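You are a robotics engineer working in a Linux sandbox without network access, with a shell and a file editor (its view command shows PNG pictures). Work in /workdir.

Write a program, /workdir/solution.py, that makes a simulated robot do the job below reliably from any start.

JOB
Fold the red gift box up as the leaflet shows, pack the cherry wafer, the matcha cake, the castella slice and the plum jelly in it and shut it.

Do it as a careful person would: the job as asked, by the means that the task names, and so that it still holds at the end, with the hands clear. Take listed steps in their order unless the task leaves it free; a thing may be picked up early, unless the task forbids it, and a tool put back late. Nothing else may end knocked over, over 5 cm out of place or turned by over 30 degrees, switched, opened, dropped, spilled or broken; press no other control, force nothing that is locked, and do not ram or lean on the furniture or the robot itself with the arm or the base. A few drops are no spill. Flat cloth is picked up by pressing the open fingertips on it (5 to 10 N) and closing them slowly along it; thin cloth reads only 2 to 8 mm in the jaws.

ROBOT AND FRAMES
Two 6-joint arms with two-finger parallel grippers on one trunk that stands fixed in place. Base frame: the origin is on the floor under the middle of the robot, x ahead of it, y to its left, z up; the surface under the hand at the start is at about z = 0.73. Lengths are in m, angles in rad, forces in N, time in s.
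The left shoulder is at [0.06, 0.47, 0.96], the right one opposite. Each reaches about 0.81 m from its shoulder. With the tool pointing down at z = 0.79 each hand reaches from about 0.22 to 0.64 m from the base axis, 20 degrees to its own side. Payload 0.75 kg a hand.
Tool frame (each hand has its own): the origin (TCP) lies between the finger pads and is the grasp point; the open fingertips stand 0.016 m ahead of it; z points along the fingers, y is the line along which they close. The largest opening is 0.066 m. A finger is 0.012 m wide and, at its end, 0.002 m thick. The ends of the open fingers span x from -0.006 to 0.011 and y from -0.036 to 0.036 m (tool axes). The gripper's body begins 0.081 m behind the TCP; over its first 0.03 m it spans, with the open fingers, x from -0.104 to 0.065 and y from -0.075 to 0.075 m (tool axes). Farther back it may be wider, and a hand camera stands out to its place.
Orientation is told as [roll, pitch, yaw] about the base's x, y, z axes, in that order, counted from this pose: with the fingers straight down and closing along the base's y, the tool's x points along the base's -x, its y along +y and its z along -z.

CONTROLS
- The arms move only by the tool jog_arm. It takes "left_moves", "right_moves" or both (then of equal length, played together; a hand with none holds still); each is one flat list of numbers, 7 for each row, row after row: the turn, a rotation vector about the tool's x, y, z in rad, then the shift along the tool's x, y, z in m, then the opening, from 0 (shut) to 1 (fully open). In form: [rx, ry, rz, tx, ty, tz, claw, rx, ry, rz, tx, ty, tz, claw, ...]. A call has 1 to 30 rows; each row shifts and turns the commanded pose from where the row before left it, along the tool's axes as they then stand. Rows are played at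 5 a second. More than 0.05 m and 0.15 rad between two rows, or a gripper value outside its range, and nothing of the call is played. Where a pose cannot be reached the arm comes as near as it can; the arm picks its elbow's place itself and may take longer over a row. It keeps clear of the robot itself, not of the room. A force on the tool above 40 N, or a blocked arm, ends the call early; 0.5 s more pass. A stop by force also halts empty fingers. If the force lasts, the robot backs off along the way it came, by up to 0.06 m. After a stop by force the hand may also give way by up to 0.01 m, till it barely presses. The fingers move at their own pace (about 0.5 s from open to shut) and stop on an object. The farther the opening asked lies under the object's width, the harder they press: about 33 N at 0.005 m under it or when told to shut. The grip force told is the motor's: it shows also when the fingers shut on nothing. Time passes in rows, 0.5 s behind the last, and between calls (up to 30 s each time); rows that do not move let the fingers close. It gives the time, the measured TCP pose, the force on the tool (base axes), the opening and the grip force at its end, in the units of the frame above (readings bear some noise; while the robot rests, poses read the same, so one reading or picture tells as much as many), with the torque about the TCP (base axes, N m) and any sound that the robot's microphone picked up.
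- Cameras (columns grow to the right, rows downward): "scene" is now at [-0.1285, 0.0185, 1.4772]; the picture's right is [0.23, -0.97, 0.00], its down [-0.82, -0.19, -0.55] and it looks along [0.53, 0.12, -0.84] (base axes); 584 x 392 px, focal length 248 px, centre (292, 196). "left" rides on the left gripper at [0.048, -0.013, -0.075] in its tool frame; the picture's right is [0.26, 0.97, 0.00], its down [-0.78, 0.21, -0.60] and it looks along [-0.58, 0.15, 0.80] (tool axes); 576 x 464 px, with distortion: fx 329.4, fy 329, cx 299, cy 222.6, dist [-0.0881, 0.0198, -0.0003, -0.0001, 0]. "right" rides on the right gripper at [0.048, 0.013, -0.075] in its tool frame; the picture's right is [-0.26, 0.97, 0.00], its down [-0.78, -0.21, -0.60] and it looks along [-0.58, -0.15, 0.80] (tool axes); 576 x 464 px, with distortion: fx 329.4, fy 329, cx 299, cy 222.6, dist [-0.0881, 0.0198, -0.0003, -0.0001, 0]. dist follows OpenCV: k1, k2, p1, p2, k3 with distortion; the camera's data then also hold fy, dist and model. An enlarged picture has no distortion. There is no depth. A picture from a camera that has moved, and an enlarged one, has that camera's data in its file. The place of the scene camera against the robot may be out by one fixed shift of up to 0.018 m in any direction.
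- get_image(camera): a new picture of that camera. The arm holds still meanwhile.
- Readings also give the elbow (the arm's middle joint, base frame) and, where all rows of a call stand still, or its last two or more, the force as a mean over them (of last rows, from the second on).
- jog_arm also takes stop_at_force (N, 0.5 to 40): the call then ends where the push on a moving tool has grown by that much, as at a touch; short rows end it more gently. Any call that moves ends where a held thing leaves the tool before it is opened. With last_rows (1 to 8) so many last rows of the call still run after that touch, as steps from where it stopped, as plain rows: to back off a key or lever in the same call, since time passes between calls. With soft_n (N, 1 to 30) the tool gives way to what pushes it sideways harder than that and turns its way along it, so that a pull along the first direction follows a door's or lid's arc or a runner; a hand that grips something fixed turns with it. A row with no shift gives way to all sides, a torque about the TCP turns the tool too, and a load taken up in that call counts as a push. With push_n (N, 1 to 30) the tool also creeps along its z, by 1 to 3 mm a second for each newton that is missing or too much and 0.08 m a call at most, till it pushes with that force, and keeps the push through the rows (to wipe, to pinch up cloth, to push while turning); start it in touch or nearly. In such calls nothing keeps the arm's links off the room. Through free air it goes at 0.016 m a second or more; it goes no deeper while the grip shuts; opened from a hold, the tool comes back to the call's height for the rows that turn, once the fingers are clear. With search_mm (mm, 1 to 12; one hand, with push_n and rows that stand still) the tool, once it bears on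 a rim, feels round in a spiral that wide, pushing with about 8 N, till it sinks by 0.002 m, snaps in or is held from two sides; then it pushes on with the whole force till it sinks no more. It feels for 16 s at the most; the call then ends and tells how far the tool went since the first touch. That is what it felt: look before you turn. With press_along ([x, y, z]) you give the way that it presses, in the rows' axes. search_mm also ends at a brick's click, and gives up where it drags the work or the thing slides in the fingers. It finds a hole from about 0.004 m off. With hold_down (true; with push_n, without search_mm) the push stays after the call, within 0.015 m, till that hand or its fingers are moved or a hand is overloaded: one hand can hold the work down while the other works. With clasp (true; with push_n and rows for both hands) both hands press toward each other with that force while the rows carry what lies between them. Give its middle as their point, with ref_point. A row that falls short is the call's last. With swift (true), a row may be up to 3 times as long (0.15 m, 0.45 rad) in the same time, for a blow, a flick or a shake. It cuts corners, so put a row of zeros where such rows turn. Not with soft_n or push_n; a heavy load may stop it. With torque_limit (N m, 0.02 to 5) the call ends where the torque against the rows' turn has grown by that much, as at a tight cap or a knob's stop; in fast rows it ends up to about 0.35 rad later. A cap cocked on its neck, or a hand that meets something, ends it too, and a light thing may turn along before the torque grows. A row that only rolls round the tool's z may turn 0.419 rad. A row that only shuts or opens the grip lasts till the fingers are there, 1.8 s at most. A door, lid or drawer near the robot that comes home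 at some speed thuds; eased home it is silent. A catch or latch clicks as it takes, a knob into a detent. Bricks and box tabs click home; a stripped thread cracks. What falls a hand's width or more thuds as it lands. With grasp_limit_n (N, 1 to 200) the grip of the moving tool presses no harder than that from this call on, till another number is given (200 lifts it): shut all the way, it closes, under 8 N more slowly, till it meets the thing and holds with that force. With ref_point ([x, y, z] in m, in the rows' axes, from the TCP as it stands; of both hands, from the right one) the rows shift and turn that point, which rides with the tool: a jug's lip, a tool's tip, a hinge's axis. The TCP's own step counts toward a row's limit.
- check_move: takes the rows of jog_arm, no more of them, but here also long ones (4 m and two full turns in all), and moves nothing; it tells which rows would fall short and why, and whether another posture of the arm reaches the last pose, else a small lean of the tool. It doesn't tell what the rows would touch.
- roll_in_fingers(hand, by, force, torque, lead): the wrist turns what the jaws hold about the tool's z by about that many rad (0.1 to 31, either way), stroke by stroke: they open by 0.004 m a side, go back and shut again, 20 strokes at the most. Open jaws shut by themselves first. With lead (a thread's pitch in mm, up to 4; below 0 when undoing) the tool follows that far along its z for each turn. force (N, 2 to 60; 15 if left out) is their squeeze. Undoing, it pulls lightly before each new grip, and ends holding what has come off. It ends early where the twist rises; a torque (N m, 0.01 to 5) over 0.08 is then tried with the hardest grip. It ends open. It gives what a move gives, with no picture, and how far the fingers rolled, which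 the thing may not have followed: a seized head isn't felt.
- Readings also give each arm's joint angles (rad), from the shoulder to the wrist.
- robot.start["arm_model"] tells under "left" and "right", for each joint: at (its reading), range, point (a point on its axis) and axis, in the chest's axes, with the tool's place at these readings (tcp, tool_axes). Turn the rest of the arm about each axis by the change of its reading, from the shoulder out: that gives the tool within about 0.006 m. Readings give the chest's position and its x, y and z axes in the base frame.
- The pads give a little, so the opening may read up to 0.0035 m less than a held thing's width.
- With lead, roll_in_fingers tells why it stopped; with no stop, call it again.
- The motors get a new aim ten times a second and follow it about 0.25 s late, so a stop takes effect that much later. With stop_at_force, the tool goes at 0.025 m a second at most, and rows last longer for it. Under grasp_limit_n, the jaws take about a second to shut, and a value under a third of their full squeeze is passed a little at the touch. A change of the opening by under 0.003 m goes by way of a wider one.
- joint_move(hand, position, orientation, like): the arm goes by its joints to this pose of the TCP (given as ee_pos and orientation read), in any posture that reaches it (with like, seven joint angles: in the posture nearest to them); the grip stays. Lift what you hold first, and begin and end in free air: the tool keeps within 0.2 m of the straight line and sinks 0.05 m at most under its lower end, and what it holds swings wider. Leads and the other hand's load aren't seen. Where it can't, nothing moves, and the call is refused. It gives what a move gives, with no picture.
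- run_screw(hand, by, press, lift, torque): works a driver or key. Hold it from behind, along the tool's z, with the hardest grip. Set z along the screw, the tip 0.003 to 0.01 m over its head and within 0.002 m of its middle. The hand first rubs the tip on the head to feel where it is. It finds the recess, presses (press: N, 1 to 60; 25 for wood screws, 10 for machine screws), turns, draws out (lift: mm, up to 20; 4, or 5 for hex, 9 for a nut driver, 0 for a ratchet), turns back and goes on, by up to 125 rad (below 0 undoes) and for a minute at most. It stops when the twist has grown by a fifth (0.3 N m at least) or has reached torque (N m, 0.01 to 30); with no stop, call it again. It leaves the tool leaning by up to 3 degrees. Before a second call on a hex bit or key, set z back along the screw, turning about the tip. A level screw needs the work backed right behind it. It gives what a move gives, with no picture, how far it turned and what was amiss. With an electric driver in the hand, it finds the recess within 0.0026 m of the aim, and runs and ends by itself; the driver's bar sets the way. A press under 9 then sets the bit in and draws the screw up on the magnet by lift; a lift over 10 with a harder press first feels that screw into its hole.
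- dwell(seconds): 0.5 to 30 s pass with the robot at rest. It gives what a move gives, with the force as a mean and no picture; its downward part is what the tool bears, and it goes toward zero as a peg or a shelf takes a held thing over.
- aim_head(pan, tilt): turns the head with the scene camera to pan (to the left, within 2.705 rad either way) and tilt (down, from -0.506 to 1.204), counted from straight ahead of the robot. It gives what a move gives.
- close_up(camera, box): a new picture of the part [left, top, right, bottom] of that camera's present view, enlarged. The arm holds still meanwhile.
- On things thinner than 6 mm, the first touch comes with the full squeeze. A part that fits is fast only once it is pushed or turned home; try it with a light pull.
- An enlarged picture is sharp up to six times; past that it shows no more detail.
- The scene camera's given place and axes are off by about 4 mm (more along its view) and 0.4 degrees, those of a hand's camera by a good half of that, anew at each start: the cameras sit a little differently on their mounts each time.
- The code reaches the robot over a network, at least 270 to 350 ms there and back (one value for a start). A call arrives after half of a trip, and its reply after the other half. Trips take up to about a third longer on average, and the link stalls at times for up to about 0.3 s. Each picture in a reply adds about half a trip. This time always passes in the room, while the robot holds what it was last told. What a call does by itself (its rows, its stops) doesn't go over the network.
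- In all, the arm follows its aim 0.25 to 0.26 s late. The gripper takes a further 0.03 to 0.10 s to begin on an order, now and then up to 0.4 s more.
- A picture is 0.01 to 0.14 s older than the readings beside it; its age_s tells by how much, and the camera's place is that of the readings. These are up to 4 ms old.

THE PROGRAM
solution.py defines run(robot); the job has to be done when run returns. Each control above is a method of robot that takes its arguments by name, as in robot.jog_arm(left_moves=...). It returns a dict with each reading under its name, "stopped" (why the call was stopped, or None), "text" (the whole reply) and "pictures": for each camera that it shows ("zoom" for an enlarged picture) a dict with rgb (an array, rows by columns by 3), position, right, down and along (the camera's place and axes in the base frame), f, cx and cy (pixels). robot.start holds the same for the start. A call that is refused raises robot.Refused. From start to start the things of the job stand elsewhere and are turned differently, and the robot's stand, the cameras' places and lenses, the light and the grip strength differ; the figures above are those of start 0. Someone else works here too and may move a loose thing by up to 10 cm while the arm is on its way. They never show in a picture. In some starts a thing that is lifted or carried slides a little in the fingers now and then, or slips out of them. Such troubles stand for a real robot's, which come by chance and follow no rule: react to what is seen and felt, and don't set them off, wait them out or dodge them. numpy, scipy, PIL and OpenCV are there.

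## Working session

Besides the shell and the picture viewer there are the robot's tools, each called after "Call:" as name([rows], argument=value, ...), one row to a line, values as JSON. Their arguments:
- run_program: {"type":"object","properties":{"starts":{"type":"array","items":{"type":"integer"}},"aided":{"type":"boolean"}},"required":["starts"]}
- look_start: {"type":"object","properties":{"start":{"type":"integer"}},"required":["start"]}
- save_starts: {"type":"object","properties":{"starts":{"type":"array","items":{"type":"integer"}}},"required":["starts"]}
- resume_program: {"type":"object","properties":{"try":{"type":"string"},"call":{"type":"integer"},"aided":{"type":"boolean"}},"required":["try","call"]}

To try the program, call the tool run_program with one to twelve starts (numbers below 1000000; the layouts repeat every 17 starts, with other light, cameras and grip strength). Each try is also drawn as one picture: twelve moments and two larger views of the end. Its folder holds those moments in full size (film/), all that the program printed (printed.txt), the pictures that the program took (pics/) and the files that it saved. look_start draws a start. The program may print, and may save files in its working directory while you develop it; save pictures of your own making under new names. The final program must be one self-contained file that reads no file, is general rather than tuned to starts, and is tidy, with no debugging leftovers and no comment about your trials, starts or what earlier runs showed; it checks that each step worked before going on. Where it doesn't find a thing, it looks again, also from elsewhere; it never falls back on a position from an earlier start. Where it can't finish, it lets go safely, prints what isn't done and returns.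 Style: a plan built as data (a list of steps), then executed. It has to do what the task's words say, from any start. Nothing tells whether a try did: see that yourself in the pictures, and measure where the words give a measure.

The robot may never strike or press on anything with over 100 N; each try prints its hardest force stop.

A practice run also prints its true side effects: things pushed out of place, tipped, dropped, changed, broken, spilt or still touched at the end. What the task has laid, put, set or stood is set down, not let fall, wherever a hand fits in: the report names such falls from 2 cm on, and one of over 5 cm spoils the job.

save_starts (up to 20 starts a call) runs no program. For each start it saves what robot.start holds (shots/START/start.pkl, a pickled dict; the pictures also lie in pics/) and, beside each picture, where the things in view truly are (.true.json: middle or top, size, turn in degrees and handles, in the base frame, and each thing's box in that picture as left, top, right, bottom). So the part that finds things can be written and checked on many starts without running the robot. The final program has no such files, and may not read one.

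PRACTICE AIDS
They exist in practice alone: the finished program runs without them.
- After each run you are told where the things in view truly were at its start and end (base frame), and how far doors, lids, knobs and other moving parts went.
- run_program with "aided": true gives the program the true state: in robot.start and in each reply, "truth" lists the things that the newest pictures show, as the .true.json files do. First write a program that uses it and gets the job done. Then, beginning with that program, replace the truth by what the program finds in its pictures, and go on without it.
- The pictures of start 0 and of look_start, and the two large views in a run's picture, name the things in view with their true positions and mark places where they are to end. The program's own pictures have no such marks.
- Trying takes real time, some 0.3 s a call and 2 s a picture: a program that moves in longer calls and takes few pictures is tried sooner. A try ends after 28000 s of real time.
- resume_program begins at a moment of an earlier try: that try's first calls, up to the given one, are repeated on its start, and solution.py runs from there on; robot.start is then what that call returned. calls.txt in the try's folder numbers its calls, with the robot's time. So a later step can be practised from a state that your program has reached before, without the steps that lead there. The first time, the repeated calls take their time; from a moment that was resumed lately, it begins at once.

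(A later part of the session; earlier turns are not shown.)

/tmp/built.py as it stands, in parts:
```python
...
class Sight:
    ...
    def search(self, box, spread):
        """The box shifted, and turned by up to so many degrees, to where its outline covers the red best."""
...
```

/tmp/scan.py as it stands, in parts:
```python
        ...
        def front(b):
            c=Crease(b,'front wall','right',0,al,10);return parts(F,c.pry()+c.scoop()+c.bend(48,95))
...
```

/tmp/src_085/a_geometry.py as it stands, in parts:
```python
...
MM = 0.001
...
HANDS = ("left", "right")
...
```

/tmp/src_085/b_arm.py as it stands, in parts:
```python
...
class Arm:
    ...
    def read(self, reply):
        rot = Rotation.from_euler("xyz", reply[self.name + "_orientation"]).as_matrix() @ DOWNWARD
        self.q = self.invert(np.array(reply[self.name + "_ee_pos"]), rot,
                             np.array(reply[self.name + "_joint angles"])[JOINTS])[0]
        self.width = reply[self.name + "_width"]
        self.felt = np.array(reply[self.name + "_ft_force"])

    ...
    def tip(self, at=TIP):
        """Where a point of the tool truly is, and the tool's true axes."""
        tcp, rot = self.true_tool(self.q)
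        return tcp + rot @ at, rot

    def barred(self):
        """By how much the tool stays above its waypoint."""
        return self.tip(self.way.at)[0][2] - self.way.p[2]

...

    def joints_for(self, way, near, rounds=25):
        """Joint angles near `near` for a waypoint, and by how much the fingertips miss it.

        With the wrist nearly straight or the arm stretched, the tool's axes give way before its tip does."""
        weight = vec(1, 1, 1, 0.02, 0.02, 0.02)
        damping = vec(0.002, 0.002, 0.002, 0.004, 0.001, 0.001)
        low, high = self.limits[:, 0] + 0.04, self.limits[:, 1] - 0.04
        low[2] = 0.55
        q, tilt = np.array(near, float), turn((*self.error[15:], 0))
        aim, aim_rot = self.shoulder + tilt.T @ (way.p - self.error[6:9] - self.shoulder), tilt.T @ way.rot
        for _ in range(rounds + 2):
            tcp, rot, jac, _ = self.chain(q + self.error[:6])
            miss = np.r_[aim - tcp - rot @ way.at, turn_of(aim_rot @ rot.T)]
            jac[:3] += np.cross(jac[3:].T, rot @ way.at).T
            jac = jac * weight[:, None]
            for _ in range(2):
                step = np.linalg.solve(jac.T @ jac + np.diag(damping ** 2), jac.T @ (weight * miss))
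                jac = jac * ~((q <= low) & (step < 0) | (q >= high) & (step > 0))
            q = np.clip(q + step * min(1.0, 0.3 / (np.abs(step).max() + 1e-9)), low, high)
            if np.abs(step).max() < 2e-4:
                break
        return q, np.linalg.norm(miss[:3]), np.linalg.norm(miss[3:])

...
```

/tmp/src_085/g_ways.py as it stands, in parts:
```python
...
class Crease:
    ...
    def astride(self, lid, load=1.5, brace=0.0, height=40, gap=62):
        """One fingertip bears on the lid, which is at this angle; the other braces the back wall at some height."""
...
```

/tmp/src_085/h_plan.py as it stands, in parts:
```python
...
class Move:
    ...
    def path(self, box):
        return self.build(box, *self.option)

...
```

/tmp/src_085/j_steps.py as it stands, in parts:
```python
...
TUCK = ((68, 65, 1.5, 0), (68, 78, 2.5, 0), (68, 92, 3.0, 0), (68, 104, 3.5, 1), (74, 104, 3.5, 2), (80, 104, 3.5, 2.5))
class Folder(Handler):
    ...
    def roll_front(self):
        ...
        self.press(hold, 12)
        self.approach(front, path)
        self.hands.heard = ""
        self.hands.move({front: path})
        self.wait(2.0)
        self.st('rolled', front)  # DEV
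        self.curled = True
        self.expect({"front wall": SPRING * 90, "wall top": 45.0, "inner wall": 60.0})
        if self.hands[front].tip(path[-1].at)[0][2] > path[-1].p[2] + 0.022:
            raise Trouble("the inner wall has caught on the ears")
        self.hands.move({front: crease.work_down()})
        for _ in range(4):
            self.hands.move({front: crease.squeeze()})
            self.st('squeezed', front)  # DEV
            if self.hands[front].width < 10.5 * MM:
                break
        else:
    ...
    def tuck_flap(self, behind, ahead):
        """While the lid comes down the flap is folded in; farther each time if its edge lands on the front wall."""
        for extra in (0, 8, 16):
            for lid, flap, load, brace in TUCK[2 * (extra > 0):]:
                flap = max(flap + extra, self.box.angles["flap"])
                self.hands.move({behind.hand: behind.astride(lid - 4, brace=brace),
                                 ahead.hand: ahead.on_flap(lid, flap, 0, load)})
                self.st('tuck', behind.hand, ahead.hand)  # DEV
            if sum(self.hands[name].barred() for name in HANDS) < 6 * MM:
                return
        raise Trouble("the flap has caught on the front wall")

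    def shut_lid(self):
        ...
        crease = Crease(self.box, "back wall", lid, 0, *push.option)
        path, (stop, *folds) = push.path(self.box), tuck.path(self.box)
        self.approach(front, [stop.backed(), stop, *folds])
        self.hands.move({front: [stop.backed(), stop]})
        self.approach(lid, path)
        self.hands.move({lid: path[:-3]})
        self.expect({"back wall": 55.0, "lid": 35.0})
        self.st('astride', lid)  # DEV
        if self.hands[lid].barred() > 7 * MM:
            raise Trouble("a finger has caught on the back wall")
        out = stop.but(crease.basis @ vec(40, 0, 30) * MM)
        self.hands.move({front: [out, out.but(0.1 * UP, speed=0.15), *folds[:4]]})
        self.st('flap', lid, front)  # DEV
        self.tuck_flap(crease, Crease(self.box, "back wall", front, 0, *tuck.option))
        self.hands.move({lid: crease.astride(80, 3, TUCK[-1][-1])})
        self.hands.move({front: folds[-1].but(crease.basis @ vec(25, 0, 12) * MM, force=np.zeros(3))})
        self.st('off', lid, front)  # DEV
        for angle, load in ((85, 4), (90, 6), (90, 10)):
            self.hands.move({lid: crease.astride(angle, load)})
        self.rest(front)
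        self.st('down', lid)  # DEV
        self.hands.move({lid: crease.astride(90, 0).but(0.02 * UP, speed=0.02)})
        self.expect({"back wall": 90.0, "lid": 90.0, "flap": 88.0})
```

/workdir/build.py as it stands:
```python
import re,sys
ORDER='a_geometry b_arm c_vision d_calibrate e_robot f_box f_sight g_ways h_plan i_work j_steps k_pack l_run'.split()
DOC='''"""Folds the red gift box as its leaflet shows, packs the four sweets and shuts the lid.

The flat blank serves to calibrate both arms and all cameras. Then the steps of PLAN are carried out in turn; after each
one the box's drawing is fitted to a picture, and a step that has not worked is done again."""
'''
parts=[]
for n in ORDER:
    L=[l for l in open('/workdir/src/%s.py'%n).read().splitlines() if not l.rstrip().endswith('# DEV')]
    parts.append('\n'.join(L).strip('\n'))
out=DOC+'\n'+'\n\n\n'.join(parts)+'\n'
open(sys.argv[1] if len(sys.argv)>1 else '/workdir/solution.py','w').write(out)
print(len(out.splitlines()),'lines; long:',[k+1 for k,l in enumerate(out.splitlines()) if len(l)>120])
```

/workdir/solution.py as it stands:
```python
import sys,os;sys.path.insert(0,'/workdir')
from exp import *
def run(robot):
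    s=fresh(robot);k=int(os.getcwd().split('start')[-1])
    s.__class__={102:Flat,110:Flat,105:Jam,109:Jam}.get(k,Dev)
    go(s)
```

```bash
cd /workdir/src; cat > /tmp/e86.py <<'EOF'
import sys;sys.path.insert(0,'/tmp');from sub import sub
s=open('b_arm.py').read()
a=s.index('    def barred(self):');b=s.index('    def joints_for(')
s=s[:a]+'''    def lag(self):
        """By how much the tool is off its waypoint."""
        return self.tip(self.way.at)[0] - self.way.p

'''+s[b:]
open('b_arm.py','w').write(s)
sub('j_steps.py','''            if sum(self.hands[name].barred() for name in HANDS) < 6 * MM:
                return
''','''            back, front = (crease.basis.T @ self.hands[crease.hand].lag() for crease in (behind, ahead))
            if (front[2] + back[2]) + 0.8 * (front[0] - back[0]) < 10 * MM:     # a caught flap keeps them up and apart
                return
''')
sub('j_steps.py','''self.hands[lid].barred() > 7 * MM''','''self.hands[lid].lag()[2] > 7 * MM''')
sub('j_steps.py','''crease.astride(80, 3, TUCK[-1][-1])''','''crease.astride(82, 3, 2)''')
sub('j_steps.py','''        if self.hands[front].tip(path[-1].at)[0][2] > path[-1].p[2] + 0.022:''','''        if self.hands[front].lag()[2] > 0.022:''')
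sub('j_steps.py','''for angle, load in ((85, 4), (90, 6), (90, 10)):''','''for angle, load in ((86, 4), (90, 6), (90, 10)):''')
EOF
python3 /tmp/e86.py; cat a_geometry.py c_vision.py
```

```text
import re
from collections import namedtuple
from itertools import product

import cv2
import numpy as np
from scipy.ndimage import map_coordinates
from scipy.spatial.distance import cdist
from scipy.spatial.transform import Rotation

MM = 0.001
TABLE = 0.730                       # height of the table top
CARD = 3 * MM                       # thickness of the card
UP = np.array([0.0, 0.0, 1.0])
HANDS = ("left", "right")
OTHER = dict(zip(HANDS, HANDS[::-1]))
SIDE = {"left": 1, "right": -1}


class Trouble(Exception):
    """A step could not be done."""


# ---------------------------------------------------------------- geometry

def vec(*a):
    return np.array(a, float)


def unit(v):
    v = np.asarray(v, float)
    return v / np.linalg.norm(v)


def turn(v):
    """Rotation matrix of a rotation vector."""
    return cv2.Rodrigues(np.asarray(v, float))[0]


def turns(axis, angles):
    """Rotation matrices about one axis by many angles."""
    k, angles = np.cross(np.eye(3), axis), np.asarray(angles)[..., None, None]
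    return np.eye(3) + np.sin(angles) * k + (1 - np.cos(angles)) * (k @ k)


def turn_of(m):
    """Rotation vector of a rotation matrix."""
    return Rotation.from_matrix(m).as_rotvec()


def axes(z, y):
    """Tool axes with the fingers along z, closing as nearly along y as can be."""
    z = unit(z)
    y = unit(np.asarray(y, float) - z * (z @ np.asarray(y, float)))
    return np.stack([np.cross(y, z), y, z], 1)


def sind(a):
    return np.sin(np.radians(a))


def cosd(a):
    return np.cos(np.radians(a))


def wrap(a, period=2 * np.pi):
    return (a + period / 2) % period - period / 2


def excess(value, easy, hard):
    """A cost that is 0 up to the easy value and 1 at the hard one."""
    return np.maximum((value - easy) / (hard - easy), 0) ** 2


def solve(residual, x, step, rounds=4):
    """Gauss-Newton least squares; gives the solution and its information matrix."""
    x = np.array(x, float)
    step = np.broadcast_to(step, x.shape)
    for _ in range(rounds):
        r = residual(x)
        jac = np.stack([(residual(x + d) - r) / s for d, s in zip(np.diag(step), step)], 1)
        x = x - np.linalg.lstsq(jac, r, rcond=None)[0]
    return x, jac.T @ jac


def descend(cost, x, steps, sizes):
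    """Lower a cost by going along each of some steps for as long as that helps, for each size of step."""
    least = cost(x)
    for size, step in product(sizes, steps):
        for move in (size * step, -size * step):
            while (less := cost(x + move)) < least:
                x, least = x + move, less
    return x


DOWNWARD = axes(-UP, (0, 1, 0))
from b_arm import *  # DEV
# ----------------------------------------------------------------- cameras

class View:
    """A picture with its camera."""

    def __init__(self, picture):
        self.rgb = np.asarray(picture["rgb"])
        self.place = np.array(picture["position"], float)
        self.rot = Rotation.from_matrix(np.stack([picture[k] for k in ("right", "down", "along")], 1)).as_matrix()
        self.focal = vec(picture["f"], picture.get("fy", picture["f"]))
        self.centre = vec(picture["cx"], picture["cy"])
        self.dist = np.array(picture.get("dist", np.zeros(5)), float)
        self.told = (self.place, self.rot)
        self.size = vec(self.rgb.shape[1], self.rgb.shape[0])
        self.hidden = np.zeros(self.rgb.shape[:2], bool)
        rgb = cv2.GaussianBlur(self.rgb.astype(np.float32), (0, 0), 0.7)
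        self.red = rgb[..., 0] - rgb[..., 1:].max(2)
        self.smooth = rgb

    def project(self, points, pose=None):
        place, rot = pose or (self.place, self.rot)
        local = (np.asarray(points) - place) @ rot
        flat = local[..., :2] / np.maximum(local[..., 2:], 1e-3)
        r2 = np.minimum((flat ** 2).sum(-1, keepdims=True), 3.0)
        return self.centre + self.focal * flat * (1 + self.dist[0] * r2 + self.dist[1] * r2 ** 2)

    def rays(self, pixels):
        bent = (np.asarray(pixels, float) - self.centre) / self.focal
        flat = bent
        for _ in range(8):
            r2 = (flat ** 2).sum(-1, keepdims=True)
            flat = bent / (1 + self.dist[0] * r2 + self.dist[1] * r2 ** 2)
        return np.concatenate([flat, np.ones_like(flat[..., :1])], -1) @ self.rot.T

    def on_level(self, pixels, z):
        rays = self.rays(pixels)
        return self.place + rays * (z - self.place[2]) / rays[..., 2:]

    def sample(self, image, pixels, outside=np.nan):
        return map_coordinates(image, [pixels[..., 1] - 0.5, pixels[..., 0] - 0.5], order=1, cval=outside)

    def shows(self, pixels):
        inside = ((pixels > 2) & (pixels < self.size - 2)).all(-1)
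        at = np.clip(pixels, 0, self.size - 1).astype(int)
        return inside & ~self.hidden[at[..., 1], at[..., 0]]

    def card(self):
        """Mask of what has the card's red."""
        r, g, b = np.moveaxis(self.smooth, 2, 0)
        return (self.red > np.maximum(0.27 * r, 11)) & (g - b < 0.3 * (r - b))


def nudged(pose, change):
    return pose[0] + change[:3], turn(change[3:]) @ pose[1]


def find_edges(view, pixels, normals, reach):
    """Along each outward normal, where red ends: the pixel, and whether there is such an edge."""
    steps = np.arange(-reach - 2, reach + 2.1, 0.5)
    profile = view.sample(view.red, pixels[:, None] + steps[:, None] * normals[:, None])
    drop, steps = np.nan_to_num(profile[:, :-4] - profile[:, 4:]), steps[2:-2]
    best, each = np.argmax(drop * (1 - 0.3 * np.abs(steps) / reach), 1), np.arange(len(pixels))
    near = np.clip(best[:, None] + np.arange(-3, 4), 0, len(steps) - 1)
    weight = np.maximum(drop[each[:, None], near], 0) ** 2 + 1e-9
    found = pixels + normals * ((weight * steps[near]).sum(1) / weight.sum(1))[:, None]
    return found, (drop[each, best] > 22) & view.shows(found)


# --------------------------------------------------------------- the blank

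# Half of the flat blank's outline and one of its slots, in mm: u across, v from the floor's middle to the lid.
OUTLINE = np.array([
    (70.8, 323.3), (82.4, 283.7), (87.9, 283.8), (88, 276.7), (127.3, 261.1), (127.3, 180.3), (118.7, 163.3),
    (108.6, 148.7), (99.6, 140.4), (93.4, 137.4), (87.9, 136.7), (87.9, 130.8), (91.7, 130.8), (91.7, 81),
    (95.1, 79), (95.1, 134.1), (127.9, 134.1), (138, 113.9), (138, 79), (139.9, 79), (139.9, -79), (138, -79),
    (138, -118.5), (128.1, -138.6), (95.2, -138.6), (95.2, -79), (92.5, -81), (93.4, -130), (89.3, -130),
    (86.3, -183.2), (68, -183.2), (66, -186.3), (34, -186.3), (32, -183.2)]) * MM
SLOT = np.array([(32.1, -72.9), (68.9, -72.9), (68.9, -77.5), (32.1, -77.5)]) * MM
BLANK = np.vstack([OUTLINE, OUTLINE[::-1] * (-1, 1)])


def along_edges(rings, pitch=5 * MM):
    """Points along closed polygons, with the outward normal at each."""
    points, normals = [], []
    for ring in rings:
        for a, b in zip(ring, np.roll(ring, -1, 0)):
            n = int(np.linalg.norm(b - a) / pitch + 0.1)
            d = unit(b - a)
            points += [a + (b - a) * (k + 0.5) / n for k in range(n)]
            normals += [(-d[1], d[0])] * n
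    return np.array(points), np.array(normals)


RIM, RIM_OUT = along_edges([BLANK, SLOT[::-1], SLOT * (-1, 1)])


def laid(place, flat, z=TABLE + CARD):
    """Points of the flat blank lying at place = (x, y, yaw)."""
    c, s = np.cos(place[2]), np.sin(place[2])
    return np.stack([place[0] + c * flat[..., 0] - s * flat[..., 1],
                     place[1] + s * flat[..., 0] + c * flat[..., 1], z + 0 * flat[..., 0]], -1)


def match_blank(view, pose, place, reach):
    """Match the blank's rim to edges in the picture: the rim points, their pixels, normals, and the count in view."""
    pixels = view.project(laid(place, RIM), pose)
    tangent = view.project(laid(place, RIM + RIM_OUT[:, ::-1] * (MM, -MM)), pose) - pixels
    outward = view.project(laid(place, RIM + RIM_OUT * MM), pose) - pixels
    normals = tangent[:, ::-1] * (-1, 1) / (np.linalg.norm(tangent, axis=1, keepdims=True) + 1e-9)
    normals *= np.sign((normals * outward).sum(1, keepdims=True))
    found, good = find_edges(view, pixels, normals, reach)
    rays = laid(place, RIM) - pose[0]
    ahead = rays @ pose[1][:, 2] > 0.6 * np.linalg.norm(rays, axis=1)
    good &= ahead
    return RIM[good], found[good], normals[good], (view.shows(pixels) & ahead).sum()


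def fit_blank(view, model, x, spread, reaches):
    """Fit x, for which model(x) gives the camera's pose and the blank's place, to the blank's rim.

    Gives x, its information matrix, the number of rim points that agree, and their share of those in view."""
    first = np.array(x, float)
    for reach in reaches:
        rim, found, normals, seen = match_blank(view, *model(x), reach)
        if len(rim) < 12:
            return first, np.zeros((len(first),) * 2), 0, 0.0

        def gaps(x):
            pose, place = model(x)
            return ((view.project(laid(place, rim), pose) - found) * normals).sum(1)

        for _ in range(3):
            weight = 1 / np.hypot(max(0.4, reach / 5), gaps(x))
            x, info = solve(lambda x: np.r_[weight * gaps(x), (x - first) / spread], x, 1e-5, 1)
    agree = (np.abs(gaps(x)) < 1.0).sum()
    return x, info, agree, agree / max(seen, 1)


def rough_blank(view):
    """Place of the flat blank, from the overlap of its shape with the red on the table."""
    cell = 4 * MM
    xs, ys = np.arange(0.05, 0.95, cell), np.arange(-0.65, 0.65, cell)
    grid = np.stack([*np.meshgrid(xs, ys), np.full((len(ys), len(xs)), TABLE + CARD)], -1)
    red = view.sample(view.card().astype(np.float32), view.project(grid), 0.0)
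    half, best = 85, (0.0, None)
    red = cv2.copyMakeBorder(red, half, half, half, half, cv2.BORDER_CONSTANT)
    for yaw in np.radians(np.arange(0, 360, 3)):
        shape = np.zeros((2 * half + 1,) * 2, np.float32)
        cv2.fillPoly(shape, [np.round(laid((0, 0, yaw), BLANK)[:, :2] / cell + half).astype(np.int32)], 1.0)
        shape = (2 * shape - cv2.dilate(shape, np.ones((9, 9)))) / shape.sum()
        _, score, _, at = cv2.minMaxLoc(cv2.matchTemplate(red, shape, cv2.TM_CCORR))
        if score > best[0]:
            best = (score, vec(xs[at[0]], ys[at[1]], yaw))
    return best[1] if best[0] > 0.6 else None


# --------------------------------------------------------------- the table

class Room:
    """What is free on the table, from a scene picture and the outlines of the card that lies there."""

    CELL = 5 * MM
    CORNER = vec(0.1, -0.75)
    LOW = 0.03                      # height of the trays with the sweets on them

    def __init__(self, view, outlines):
        xs, ys = (low + self.CELL * np.arange(n) for low, n in zip(self.CORNER, (160, 300)))
        x, y = np.meshgrid(xs, ys, indexing="ij")
        pixels = view.project(np.stack([x, y, np.full(x.shape, TABLE)], -1))
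        rgb = np.stack([view.sample(view.smooth[..., k], pixels, 0.0) for k in range(3)], -1)
        card = np.zeros(x.shape, np.uint8)
        for outline in outlines:
            for covered in (outline, view.on_level(view.project(outline), TABLE)):
                cv2.fillPoly(card, [np.round((covered[:, :2] - self.CORNER) / self.CELL).astype(np.int32)[:, ::-1]], 1)
        card |= cv2.dilate(card, np.ones((7, 7))) & (view.sample(view.card().astype(np.float32), pixels, 0.0) > 0.5)
        card = cv2.dilate(card, np.ones((5, 5))) > 0
        middle = (np.abs(x - 0.47) < 0.13) & (np.abs(y) < 0.3) & ~card
        light = rgb.sum(-1)
        hue = (rgb[..., 1] - rgb[..., ::2].mean(-1)) / (light + 1)
        bare = np.abs(hue / np.median(hue[middle]) - 1) < 0.5
        bare &= (light > 0.5 * np.median(light[middle])) & (light < 1.35 * np.median(light[middle]))
        rows = (bare | card)[:, np.abs(ys) < 0.25].mean(1) > 0.6
        self.front = xs[np.argmax(rows & np.roll(rows, -8))]
        tint = rgb[..., 1] / (rgb[..., 0] + 1)
        top = (bare & (tint > 0.9 * np.median(tint[middle])) & (x > self.front)).astype(np.uint8)
        top = cv2.morphologyEx(top, cv2.MORPH_OPEN, np.ones((7, 7)))
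        self.outline = cv2.convexHull(np.float32(np.argwhere(top | card) * self.CELL + self.CORNER))
        things = cv2.morphologyEx((~bare & ~card & (x > self.front + 0.01)).astype(np.uint8), cv2.MORPH_OPEN,
                                  np.ones((3, 3)))
        self.to_any, self.to_tall = (self.CELL * cv2.distanceTransform(1 - mask, cv2.DIST_L2, 5)
                                     for mask in (things, things * (x > 0.62)))

    def gap(self, points, radius=0.0):
        """How far balls at these points stay from the things on the table."""
        cells = np.clip((points[..., :2] - self.CORNER) / self.CELL + 0.5, 0, np.subtract(self.to_any.shape, 1))
        at = tuple(np.moveaxis(cells.astype(int), -1, 0))
        over = np.maximum(points[..., 2] - TABLE - self.LOW, 0)
        return np.minimum(np.hypot(self.to_any[at], over), self.to_tall[at]) - radius


# -------------------------------------------------------------- the sweets

# Width and length (mm); hues (degrees) and saturations of the wrapper; the side of the box that it goes to, and its u.
Sweet = namedtuple("Sweet", "width length hues saturations hand u")
# How well the pictures show a sweet (1 at best), its middle, and the axes of its width, length and thickness.
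Find = namedtuple("Find", "score middle rot")
SWEETS = {
    "cherry wafer": Sweet(52, 52, (-60, 12), (0.0, 0.48), "left", -35),
    "matcha cake": Sweet(40, 60, (72, 122), (0.27, 1.0), "right", -35),
    "castella slice": Sweet(38, 62, (38, 70), (0.12, 1.0), "left", 36),
    "plum jelly": Sweet(46, 46, (245, 302), (0.15, 1.0), "right", 36),
}
THICK = 19 * MM                         # of each sweet
LYING = TABLE + 4 * MM + THICK / 2      # height of a sweet's middle on a tray
CUBE = np.array(list(product((-0.5, 0.5), repeat=3)))


def sweet_corners(name, middle, rot):
    return middle + CUBE * (SWEETS[name].width * MM, SWEETS[name].length * MM, THICK) @ rot.T


def sweet_mask(view, name, slack=0):
    """Mask of what has a sweet's colour, give or take some degrees of hue; a pale sweet may look white."""
    hue, saturation, light = np.moveaxis(cv2.cvtColor(view.smooth / 255, cv2.COLOR_RGB2HSV), 2, 0)
    (first, last), (pale, deep) = SWEETS[name].hues + vec(-slack, slack), SWEETS[name].saturations
    mask = ((hue - first) % 360 < last - first) & (saturation > pale) & (saturation < deep)
    mask &= light > np.where(saturation > 0.28, 0.12 if slack else 0.24, 0.7)
    return mask | (pale == 0) & (saturation < 0.1) & (light > 0.9)


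def from_above(view, name, xs, ys, z):
    """A sweet's mask on a level grid."""
    x, y = np.meshgrid(xs, ys)
    pixels = view.project(np.stack([x, y, np.full(x.shape, z)], -1))
    return view.sample(sweet_mask(view, name).astype(np.float32), pixels, 0.0)


def sweet_guesses(view, name, table):
    """Points within the table's outline where a picture shows a blob of a sweet's colour and size."""
    xs, ys = np.arange(0.18, 0.74, 4 * MM), np.arange(-0.74, 0.74, 4 * MM)
    seen = from_above(view, name, xs, ys, LYING + THICK / 2)
    blob = cv2.GaussianBlur(seen, (0, 0), 3) - 1.5 * cv2.blur(seen, (29, 29))
    peaks = np.argwhere((blob >= cv2.dilate(blob, np.ones((15, 15)))) & (blob > 0.08))
    points = [vec(xs[column], ys[row], LYING) for row, column in sorted(peaks, key=lambda at: -blob[tuple(at)])]
    return [p for p in points if p[0] < 0.63 and cv2.pointPolygonTest(table, tuple(p[:2]), True) > 0.02][:3]


def spot_sweet(view, name, near):
    """A sweet that lies flat at the height of a point and within 45 mm of it, as one picture shows it."""
    offsets, top = np.arange(-100, 101) * MM, near + THICK / 2 * UP
    seen = cv2.morphologyEx(from_above(view, name, top[0] + offsets, top[1] + offsets, top[2]), cv2.MORPH_CLOSE,
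                            np.ones((7, 7)))

    def match(rot):
        corners = view.on_level(view.project(sweet_corners(name, near, rot)), top[2]) - top
        hull = cv2.convexHull(np.round((corners[:, :2] / MM + 55) * 16).astype(np.int32))
        shape = cv2.fillConvexPoly(np.zeros((111, 111), np.float32), hull, 1.0, 8, 4)
        shape = (2 * shape - cv2.dilate(shape, np.ones((17, 17)))) / shape.sum()
        _, score, _, at = cv2.minMaxLoc(cv2.matchTemplate(seen, shape, cv2.TM_CCORR))
        return Find(score, near + (vec(*at, 0) - (45, 45, 0)) * MM, rot)

    rough = best_find(map(match, turns(UP, np.radians(np.arange(0, 180, 6)))))
    return best_find(map(match, turns(UP, np.radians(np.arange(-4, 5))) @ rough.rot))


def fit_sweet(views, name, near):
    """A sweet close to a point, however it lies, from its outline in pictures taken from several sides."""
    shots, sights = [], []
    for view in views:
        close = np.zeros(view.hidden.shape, np.uint8)
        cv2.fillConvexPoly(close, cv2.convexHull(view.project(near + 0.11 * CUBE).astype(np.int32)), 1)
        seen = cv2.morphologyEx(close * sweet_mask(view, name), cv2.MORPH_OPEN, np.ones((3, 3)))
        seen = cv2.morphologyEx(seen, cv2.MORPH_CLOSE, np.ones((15, 15)))
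        if seen.sum() > 300:
            unsure = view.hidden | sweet_mask(view, name, 18)       # its shaded faces take on the colours round it
            shots.append((view, np.where(seen, 1, 2 * unsure)[::2, ::2].astype(np.uint8), seen.sum() / 4))
            sights.append(np.cross(np.eye(3), unit(view.rays(np.argwhere(seen).mean(0)[::-1]))))
    if len(shots) < 2:
        return best_find([])

    def cost(x):
        corners, overlap = sweet_corners(name, x[:3], turn(x[3:])), 0.0
        for view, kinds, area in shots:
            hull = cv2.convexHull(np.round((view.project(corners) - 0.5) * 8).astype(np.int32))
            shape = cv2.fillConvexPoly(np.zeros_like(kinds), hull, 1, 8, 4)
            missing, found, _ = cv2.calcHist([kinds], [0], shape, [3], [0, 3]).ravel()
            overlap += found / (area + missing) / len(shots)
        return 10 * max(TABLE - corners[:, 2].min(), 0) - overlap

    lines = np.concatenate([sight @ shot[0].place for sight, shot in zip(sights, shots)])
    middle = np.linalg.lstsq(np.vstack(sights), lines, rcond=None)[0]
    tilts = [vec(a, 0, 0) for a in range(0, 180, 30)] + [vec(0, a, 0) for a in (45, 90, 135)]
    starts = [np.r_[middle, turn_of(turn(np.radians(yaw) * UP) @ turn(np.radians(tilt)))]
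              for yaw, tilt in product(range(0, 180, 20), tilts)]
    steps = np.diag([MM] * 3 + [0.03] * 3)
    x = min((descend(cost, x, steps, (4, 4, 2, 2, 1, 1)) for x in sorted(starts, key=cost)[:6]), key=cost)
    return Find(-cost(x), x[:3], turn(x[3:]))


def best_find(finds):
    return max(finds, key=lambda find: find.score, default=Find(0.0, None, None))
```

```bash
cd /workdir/src; cat d_calibrate.py; sed -n 28,68p e_robot.py
```

```text
from c_vision import *  # DEV
# ------------------------------------------------------------- calibration

# Outline of an open finger's end as the hand's camera sees it (tool axes, mm, the +y finger).
FINGER_EDGES = np.array([[(12.4, 42.6, -4), (8.5, 35.2, 16)],
                         [(8.5, 33.0, 16), (-1.2, 33.0, 16)],
                         [(-1.2, 33.0, 16), (-10.9, 36.0, -4)]]) * MM
ERROR_SPREAD = np.r_[[0.012] * 3, [0.04] * 3, [0.008] * 3, [0.002] * 3, [0.003] * 3, [0.006] * 2]
# Views of the blank for calibration: lean away from the shoulder, lean sideways, roll (degrees), aim in x and y.
LOOKS = [(0, 0, 0, 0.0, 0.06), (0, -15, 65, -0.02, 0.10), (15, 30, 60, 0.02, 0.03), (20, 35, -30, 0.04, 0.06),
         (-10, 10, -80, -0.02, 0.12), (5, -30, -100, -0.04, 0.10), (15, -35, -20, -0.04, 0.02)]


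def finger_mask(view, arm):
    """Where the open fingers hide a hand camera's picture."""
    hull = np.array([(10, 32, 18), (-4, 32, 18), (-26, 38, -60), (10, 37, 18), (30, 60, -48), (-26, 60, -60)]) * MM
    tcp, rot = arm.chain(arm.q)[:2]
    mask = np.zeros(view.rgb.shape[:2], np.uint8)
    for s in (1, -1):
        pixels = view.project(tcp + hull * (1, s, 1) @ rot.T, view.told)
        cv2.fillConvexPoly(mask, cv2.convexHull(np.clip(pixels, -3000, 3000).astype(np.int32)), 1)
    return cv2.dilate(mask, np.ones((17, 17))) > 0


def hand_camera(arm, q, told, error=None):
    """True pose of a hand's camera, from the pose told with its picture."""
    error = arm.error if error is None else error
    tcp, rot = arm.chain(q)[:2]
    true_tcp, true_rot = arm.true_tool(q, error)
    return (true_tcp + true_rot @ (rot.T @ (told[0] - tcp) + error[9:12]),
            true_rot @ turn(error[12:15]) @ rot.T @ told[1])


def finger_residual(arm, shots):
    """A function of the arm's errors: how far the fingers' ends lie from where the pictures show them."""
    q, view = shots[0]["q"], shots[0]["view"]
    bright = np.percentile([s["view"].smooth.max(2) for s in shots], 75, axis=0)
    along = np.linspace(0.2, 0.8, 5)[:, None]
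    ends = np.array([edge * (1, s, 1) for s in (1, -1) for edge in FINGER_EDGES])
    points = np.concatenate([a + along * (b - a) for a, b in ends])
    heading = np.repeat([unit(b - a) for a, b in ends], len(along), 0)

    def pixels(error, points=points):
        tcp, rot = arm.true_tool(q, error)
        return view.project(tcp + points @ rot.T, hand_camera(arm, q, view.told, error))

    first = pixels(np.zeros(17))
    normals = (pixels(np.zeros(17), points + MM * heading) - first)[:, ::-1] * (-1, 1)
    normals /= np.linalg.norm(normals, axis=1, keepdims=True)
    normals *= np.repeat((1, -1), len(points) // 2)[:, None]
    steps = np.arange(-20, 20.1, 0.5)
    profile = view.sample(bright, first[:, None] + steps[:, None] * normals[:, None], 0.0)
    rise = profile[:, 4:] - profile[:, :-4]
    good = rise.max(1) > 25
    found = first + normals * steps[2:-2][rise.argmax(1)][:, None]
    return lambda error: ((pixels(error) - found) * normals).sum(1) * good / 3.0


def pose_residual(shot, pose, place):
    """How badly a camera's pose and the blank's place agree with what a picture showed, in spreads."""
    spin = turn(UP * (shot["place"][2] - place[2]))
    position = spin @ (pose[0] - vec(place[0], place[1], 0)) + vec(*shot["place"][:2], 0)
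    return shot["weight"] @ np.r_[position - shot["pose"][0], turn_of(spin @ pose[1] @ shot["pose"][1].T)]


def measure_pose(view, pose, place, search):
    """Pose of a camera against the blank, with its weight; None if the picture doesn't tell."""
    tries = [np.zeros(6)]
    if search:
        tries += [np.r_[0, 0, 0, pose[1] @ vec(a, b, 0)] for a, b in 0.07 * vec((1, 0), (-1, 0), (0, 1), (0, -1))]
    best = None
    for x in tries:
        fit = fit_blank(view, lambda x: (nudged(pose, x), place), x, np.repeat((0.03, 0.12), 3),
                        (40, 28, 18, 10, 5, 3, 3) if search else (14, 8, 4, 3))
        if best is None or fit[2] > best[2]:
            best = fit
        if best[3] > 0.85:
            break
    x, info, agree, share = best
    if agree < 50 or share < 0.6:
        return None
    doubt = 2.0 * np.linalg.inv(info) + np.diag(np.repeat((0.4 * MM, 0.001), 3) ** 2)
    return dict(view=view, pose=nudged(pose, x), place=place, share=share,
                weight=np.linalg.cholesky(np.linalg.inv(doubt)).T)


def leaning(arm, p, out, sideways=0.0, roll=0.0):
    """Tool axes at p: leaning away from the shoulder and towards the robot's front, then rolled (degrees)."""
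    away = unit((p - arm.shoulder) * (1, 1, 0))
    across = np.cross(UP, away)
    z = unit(away * np.tan(np.radians(out)) + arm.side * across * np.tan(np.radians(sideways)) - UP)
    return axes(z, across) @ turn(UP * np.radians(-arm.side * roll))
            view.hidden = finger_mask(view, arm)
        return view

    def close_up(self, points, margin=8):
        """An enlarged scene picture that shows these points."""
        pixels = self.scene.project(points)
        low, high = pixels.min(0) - margin, pixels.max(0) + margin
        size = self.scene.size * np.clip(((high - low) / self.scene.size).max(), 1 / 6, 1)
        corner = np.clip((low + high - size) / 2, 0, self.scene.size - size)
        reply = self.robot.close_up(camera="scene", box=[int(a) for a in (*corner, *(corner + size))])
        view = View(self.hands.listen(reply)["pictures"]["zoom"])
        view.place, view.rot = nudged(view.told, self.scene_error)
        return view

    def rest_way(self, name):
        arm = self.hands[name]
        p = vec(0.30, 0.43 * arm.side, 0.96)
        return Way(p, DOWNWARD, JAW, speed=0.24)

    def park(self, names=HANDS):
        paths = {}
        for name in names:
            way = self.hands[name].way
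            lifted = way.but(p=vec(*way.p[:2], max(way.p[2], 0.88)), force=np.zeros(3), speed=0.2)
            paths[name] = [lifted, self.rest_way(name)]
        self.hands.move(paths)

    def find_blank(self):
        """The flat blank's place, with the enlarged picture that showed it and the camera's pose against it."""
        for pan, tilt in GAZES:
            self.robot.aim_head(pan=pan, tilt=tilt)
            place = rough_blank(self.picture("scene"))
            if place is None:
                continue
            view = self.close_up(laid(place, BLANK))
            place = fit_blank(view, lambda x: ((view.place, view.rot), x), place, vec(0.05, 0.05, 0.2),
                              (20, 12, 8, 5))[0]
            shot = measure_pose(view, (view.place, view.rot), place, False)
            if shot:
                return shot
        raise Trouble("the flat box is not to be seen")
```

```bash
cd /workdir; ls; ls pics | head -50; ls start0 start0/pics; ls runs | head -8; ls runs/001*/pics | head -20; grep -il leaflet shots/0/pics/*.json | head
```

```text
__pycache__
build.py
dev.py
exp.py
fit0.py
fit1.py
fit2.py
geo0.py
kin.py
lg.sh
pics
pr.sh
reach.py
room6.pkl
runs
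servo.py
servo2.py
shots
sm.sh
solution.py
src
start0
tipcal.py
tipcal2.py
tipcal3.py
tipcal4.py
all0.png
all1.png
leaf.png
rect.png
s.png
s1.png
start0:
pics

start0/pics:
000_left.json
000_left.png
000_right.json
000_right.png
000_scene.json
000_scene.png
002_start6
003_start6
004_start10
004_start6
005_start10
005_start6
005_start7
006_start6ls: cannot access 'runs/001*/pics': No such file or directory
```

```bash
cd /workdir; python3 build.py /tmp/built.py; cat > /tmp/lint.py <<'EOF'
import ast,sys,builtins,collections,re
src=open(sys.argv[1]).read();T=ast.parse(src)
tops=collections.Counter()
for n in T.body:
    if isinstance(n,(ast.FunctionDef,ast.ClassDef)): tops[n.name]+=1
    elif isinstance(n,(ast.Import,ast.ImportFrom)):
        for a in n.names: tops[a.asname or a.name]+=1
    else:
        for m in ast.walk(n):
            if isinstance(m,ast.Name) and isinstance(m.ctx,ast.Store) and not isinstance(n,ast.For) and any(m in list(ast.walk(t)) for t in getattr(n,'targets',[])): tops[m.id]+=1
print('dups',[k for k,v in tops.items() if v>1])
loads=collections.Counter(m.id for m in ast.walk(T) if isinstance(m,ast.Name) and isinstance(m.ctx,ast.Load))
attrs=collections.Counter(m.attr for m in ast.walk(T) if isinstance(m,ast.Attribute) and isinstance(m.ctx,ast.Load))
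print('unused tops',[k for k in tops if not loads[k]])
defs=[(c.name,f.name) for c in T.body if isinstance(c,ast.ClassDef) for f in c.body if isinstance(f,ast.FunctionDef)]
print('unused methods',[d for d in defs if not attrs[d[1]] and not d[1].startswith('__')])
stores=set(m.attr for m in ast.walk(T) if isinstance(m,ast.Attribute) and isinstance(m.ctx,ast.Store))
cls=set(t.id for c in T.body if isinstance(c,ast.ClassDef) for f in c.body if isinstance(f,ast.Assign) for x in f.targets for t in ast.walk(x) if isinstance(t,ast.Name))
print('stored never read',[a for a in stores|cls if not attrs[a]])
selfs=set(m.attr for m in ast.walk(T) if isinstance(m,ast.Attribute) and isinstance(m.value,ast.Name) and m.value.id in('self','job','arm','box','crease','move','view','way'))
print('unknown attrs',selfs-stores-cls-set(d[1] for d in defs))
import symtable
def walk(t):
    for s in t.get_symbols():
        n=s.get_name()
        if s.is_global() and s.is_referenced() and n not in tops and not hasattr(builtins,n) and t.get_type()!='module' and not n.startswith('_'): print('undefined',n,t.get_name(),t.get_lineno())
        if str(t.get_type())=='function' and s.is_local() and not s.is_referenced() and n not in('_','self','.0'):
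            def used(t): return any((n in c.get_identifiers() and c.lookup(n).is_free()) or used(c) for c in t.get_children())
            if not used(t): print('unused local',n,t.get_name(),t.get_lineno())
    for c in t.get_children(): walk(c)
walk(symtable.symtable(src,'s','exec'))
print([ (k+1,l.strip()) for k,l in enumerate(src.splitlines()) if re.search(r'DEV|pickle|truth|open\(|print\(',l)])
print('blank runs',[k for k,l in enumerate(src.splitlines()) if l!=l.rstrip()], len(re.findall(r'\n\n\n\n',src)))
EOF
python3 /tmp/lint.py /tmp/built.py
```

```text
2443 lines; long: []
dups []
unused tops []
unused methods []
stored never read ['felt']
unknown attrs set()
unused local k in_rows 152
unused local jac weight_torque 262
unused local masses weight_torque 262
unused local centres weight_torque 262
unused local table sweet_guesses 704
unused local middle fit_sweet 732
unused local arm arm_residual 951
unused local place arm_residual 951
unused local count rim 1064
unused local middles cut_edges 1096
unused local normals back_to_front 1128
unused local box draw 1141
unused local cut edge_shifts 1195
unused local move edge_shifts 1195
unused local across edge_shifts 1195
unused local kick fit 1205
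unused local way roll 1339
unused local box ear_ways 1403
unused local facing ear_ways 1403
unused local u ear_ways 1403
unused local v ear_ways 1403
unused local spins weigh 1518
unused local shifts weigh 1518
unused local build slide 1679
unused local walls slide 1679
unused local name slide 1679
unused local box build 1681
unused local wall build 1681
unused local spot build 1681
unused local along build 1681
unused local lean build 1681
unused local hand build 1681
unused local box build 1702
unused local u build 1702
unused local v build 1702
unused local lean build 1702
unused local heading build 1702
unused local build heave 1782
unused local lifter heave 1782
unused local box lambda 1917
unused local crease lead_flap 2007
unused local crease build 2013
unused local lines fetching 2216
unused local foot topple 2323
[(1979, 'print("The tabs were not heard to click.")'), (2430, 'print("Could not yet %s: %s." % (step.words, trouble))'), (2441, 'print("Stopped: %s. Not done: %s." % (trouble, "; ".join(rest.words for rest in plan[k:])))'), (2443, 'print("The box is folded, packed and shut.")')]
blank runs [] 0
```

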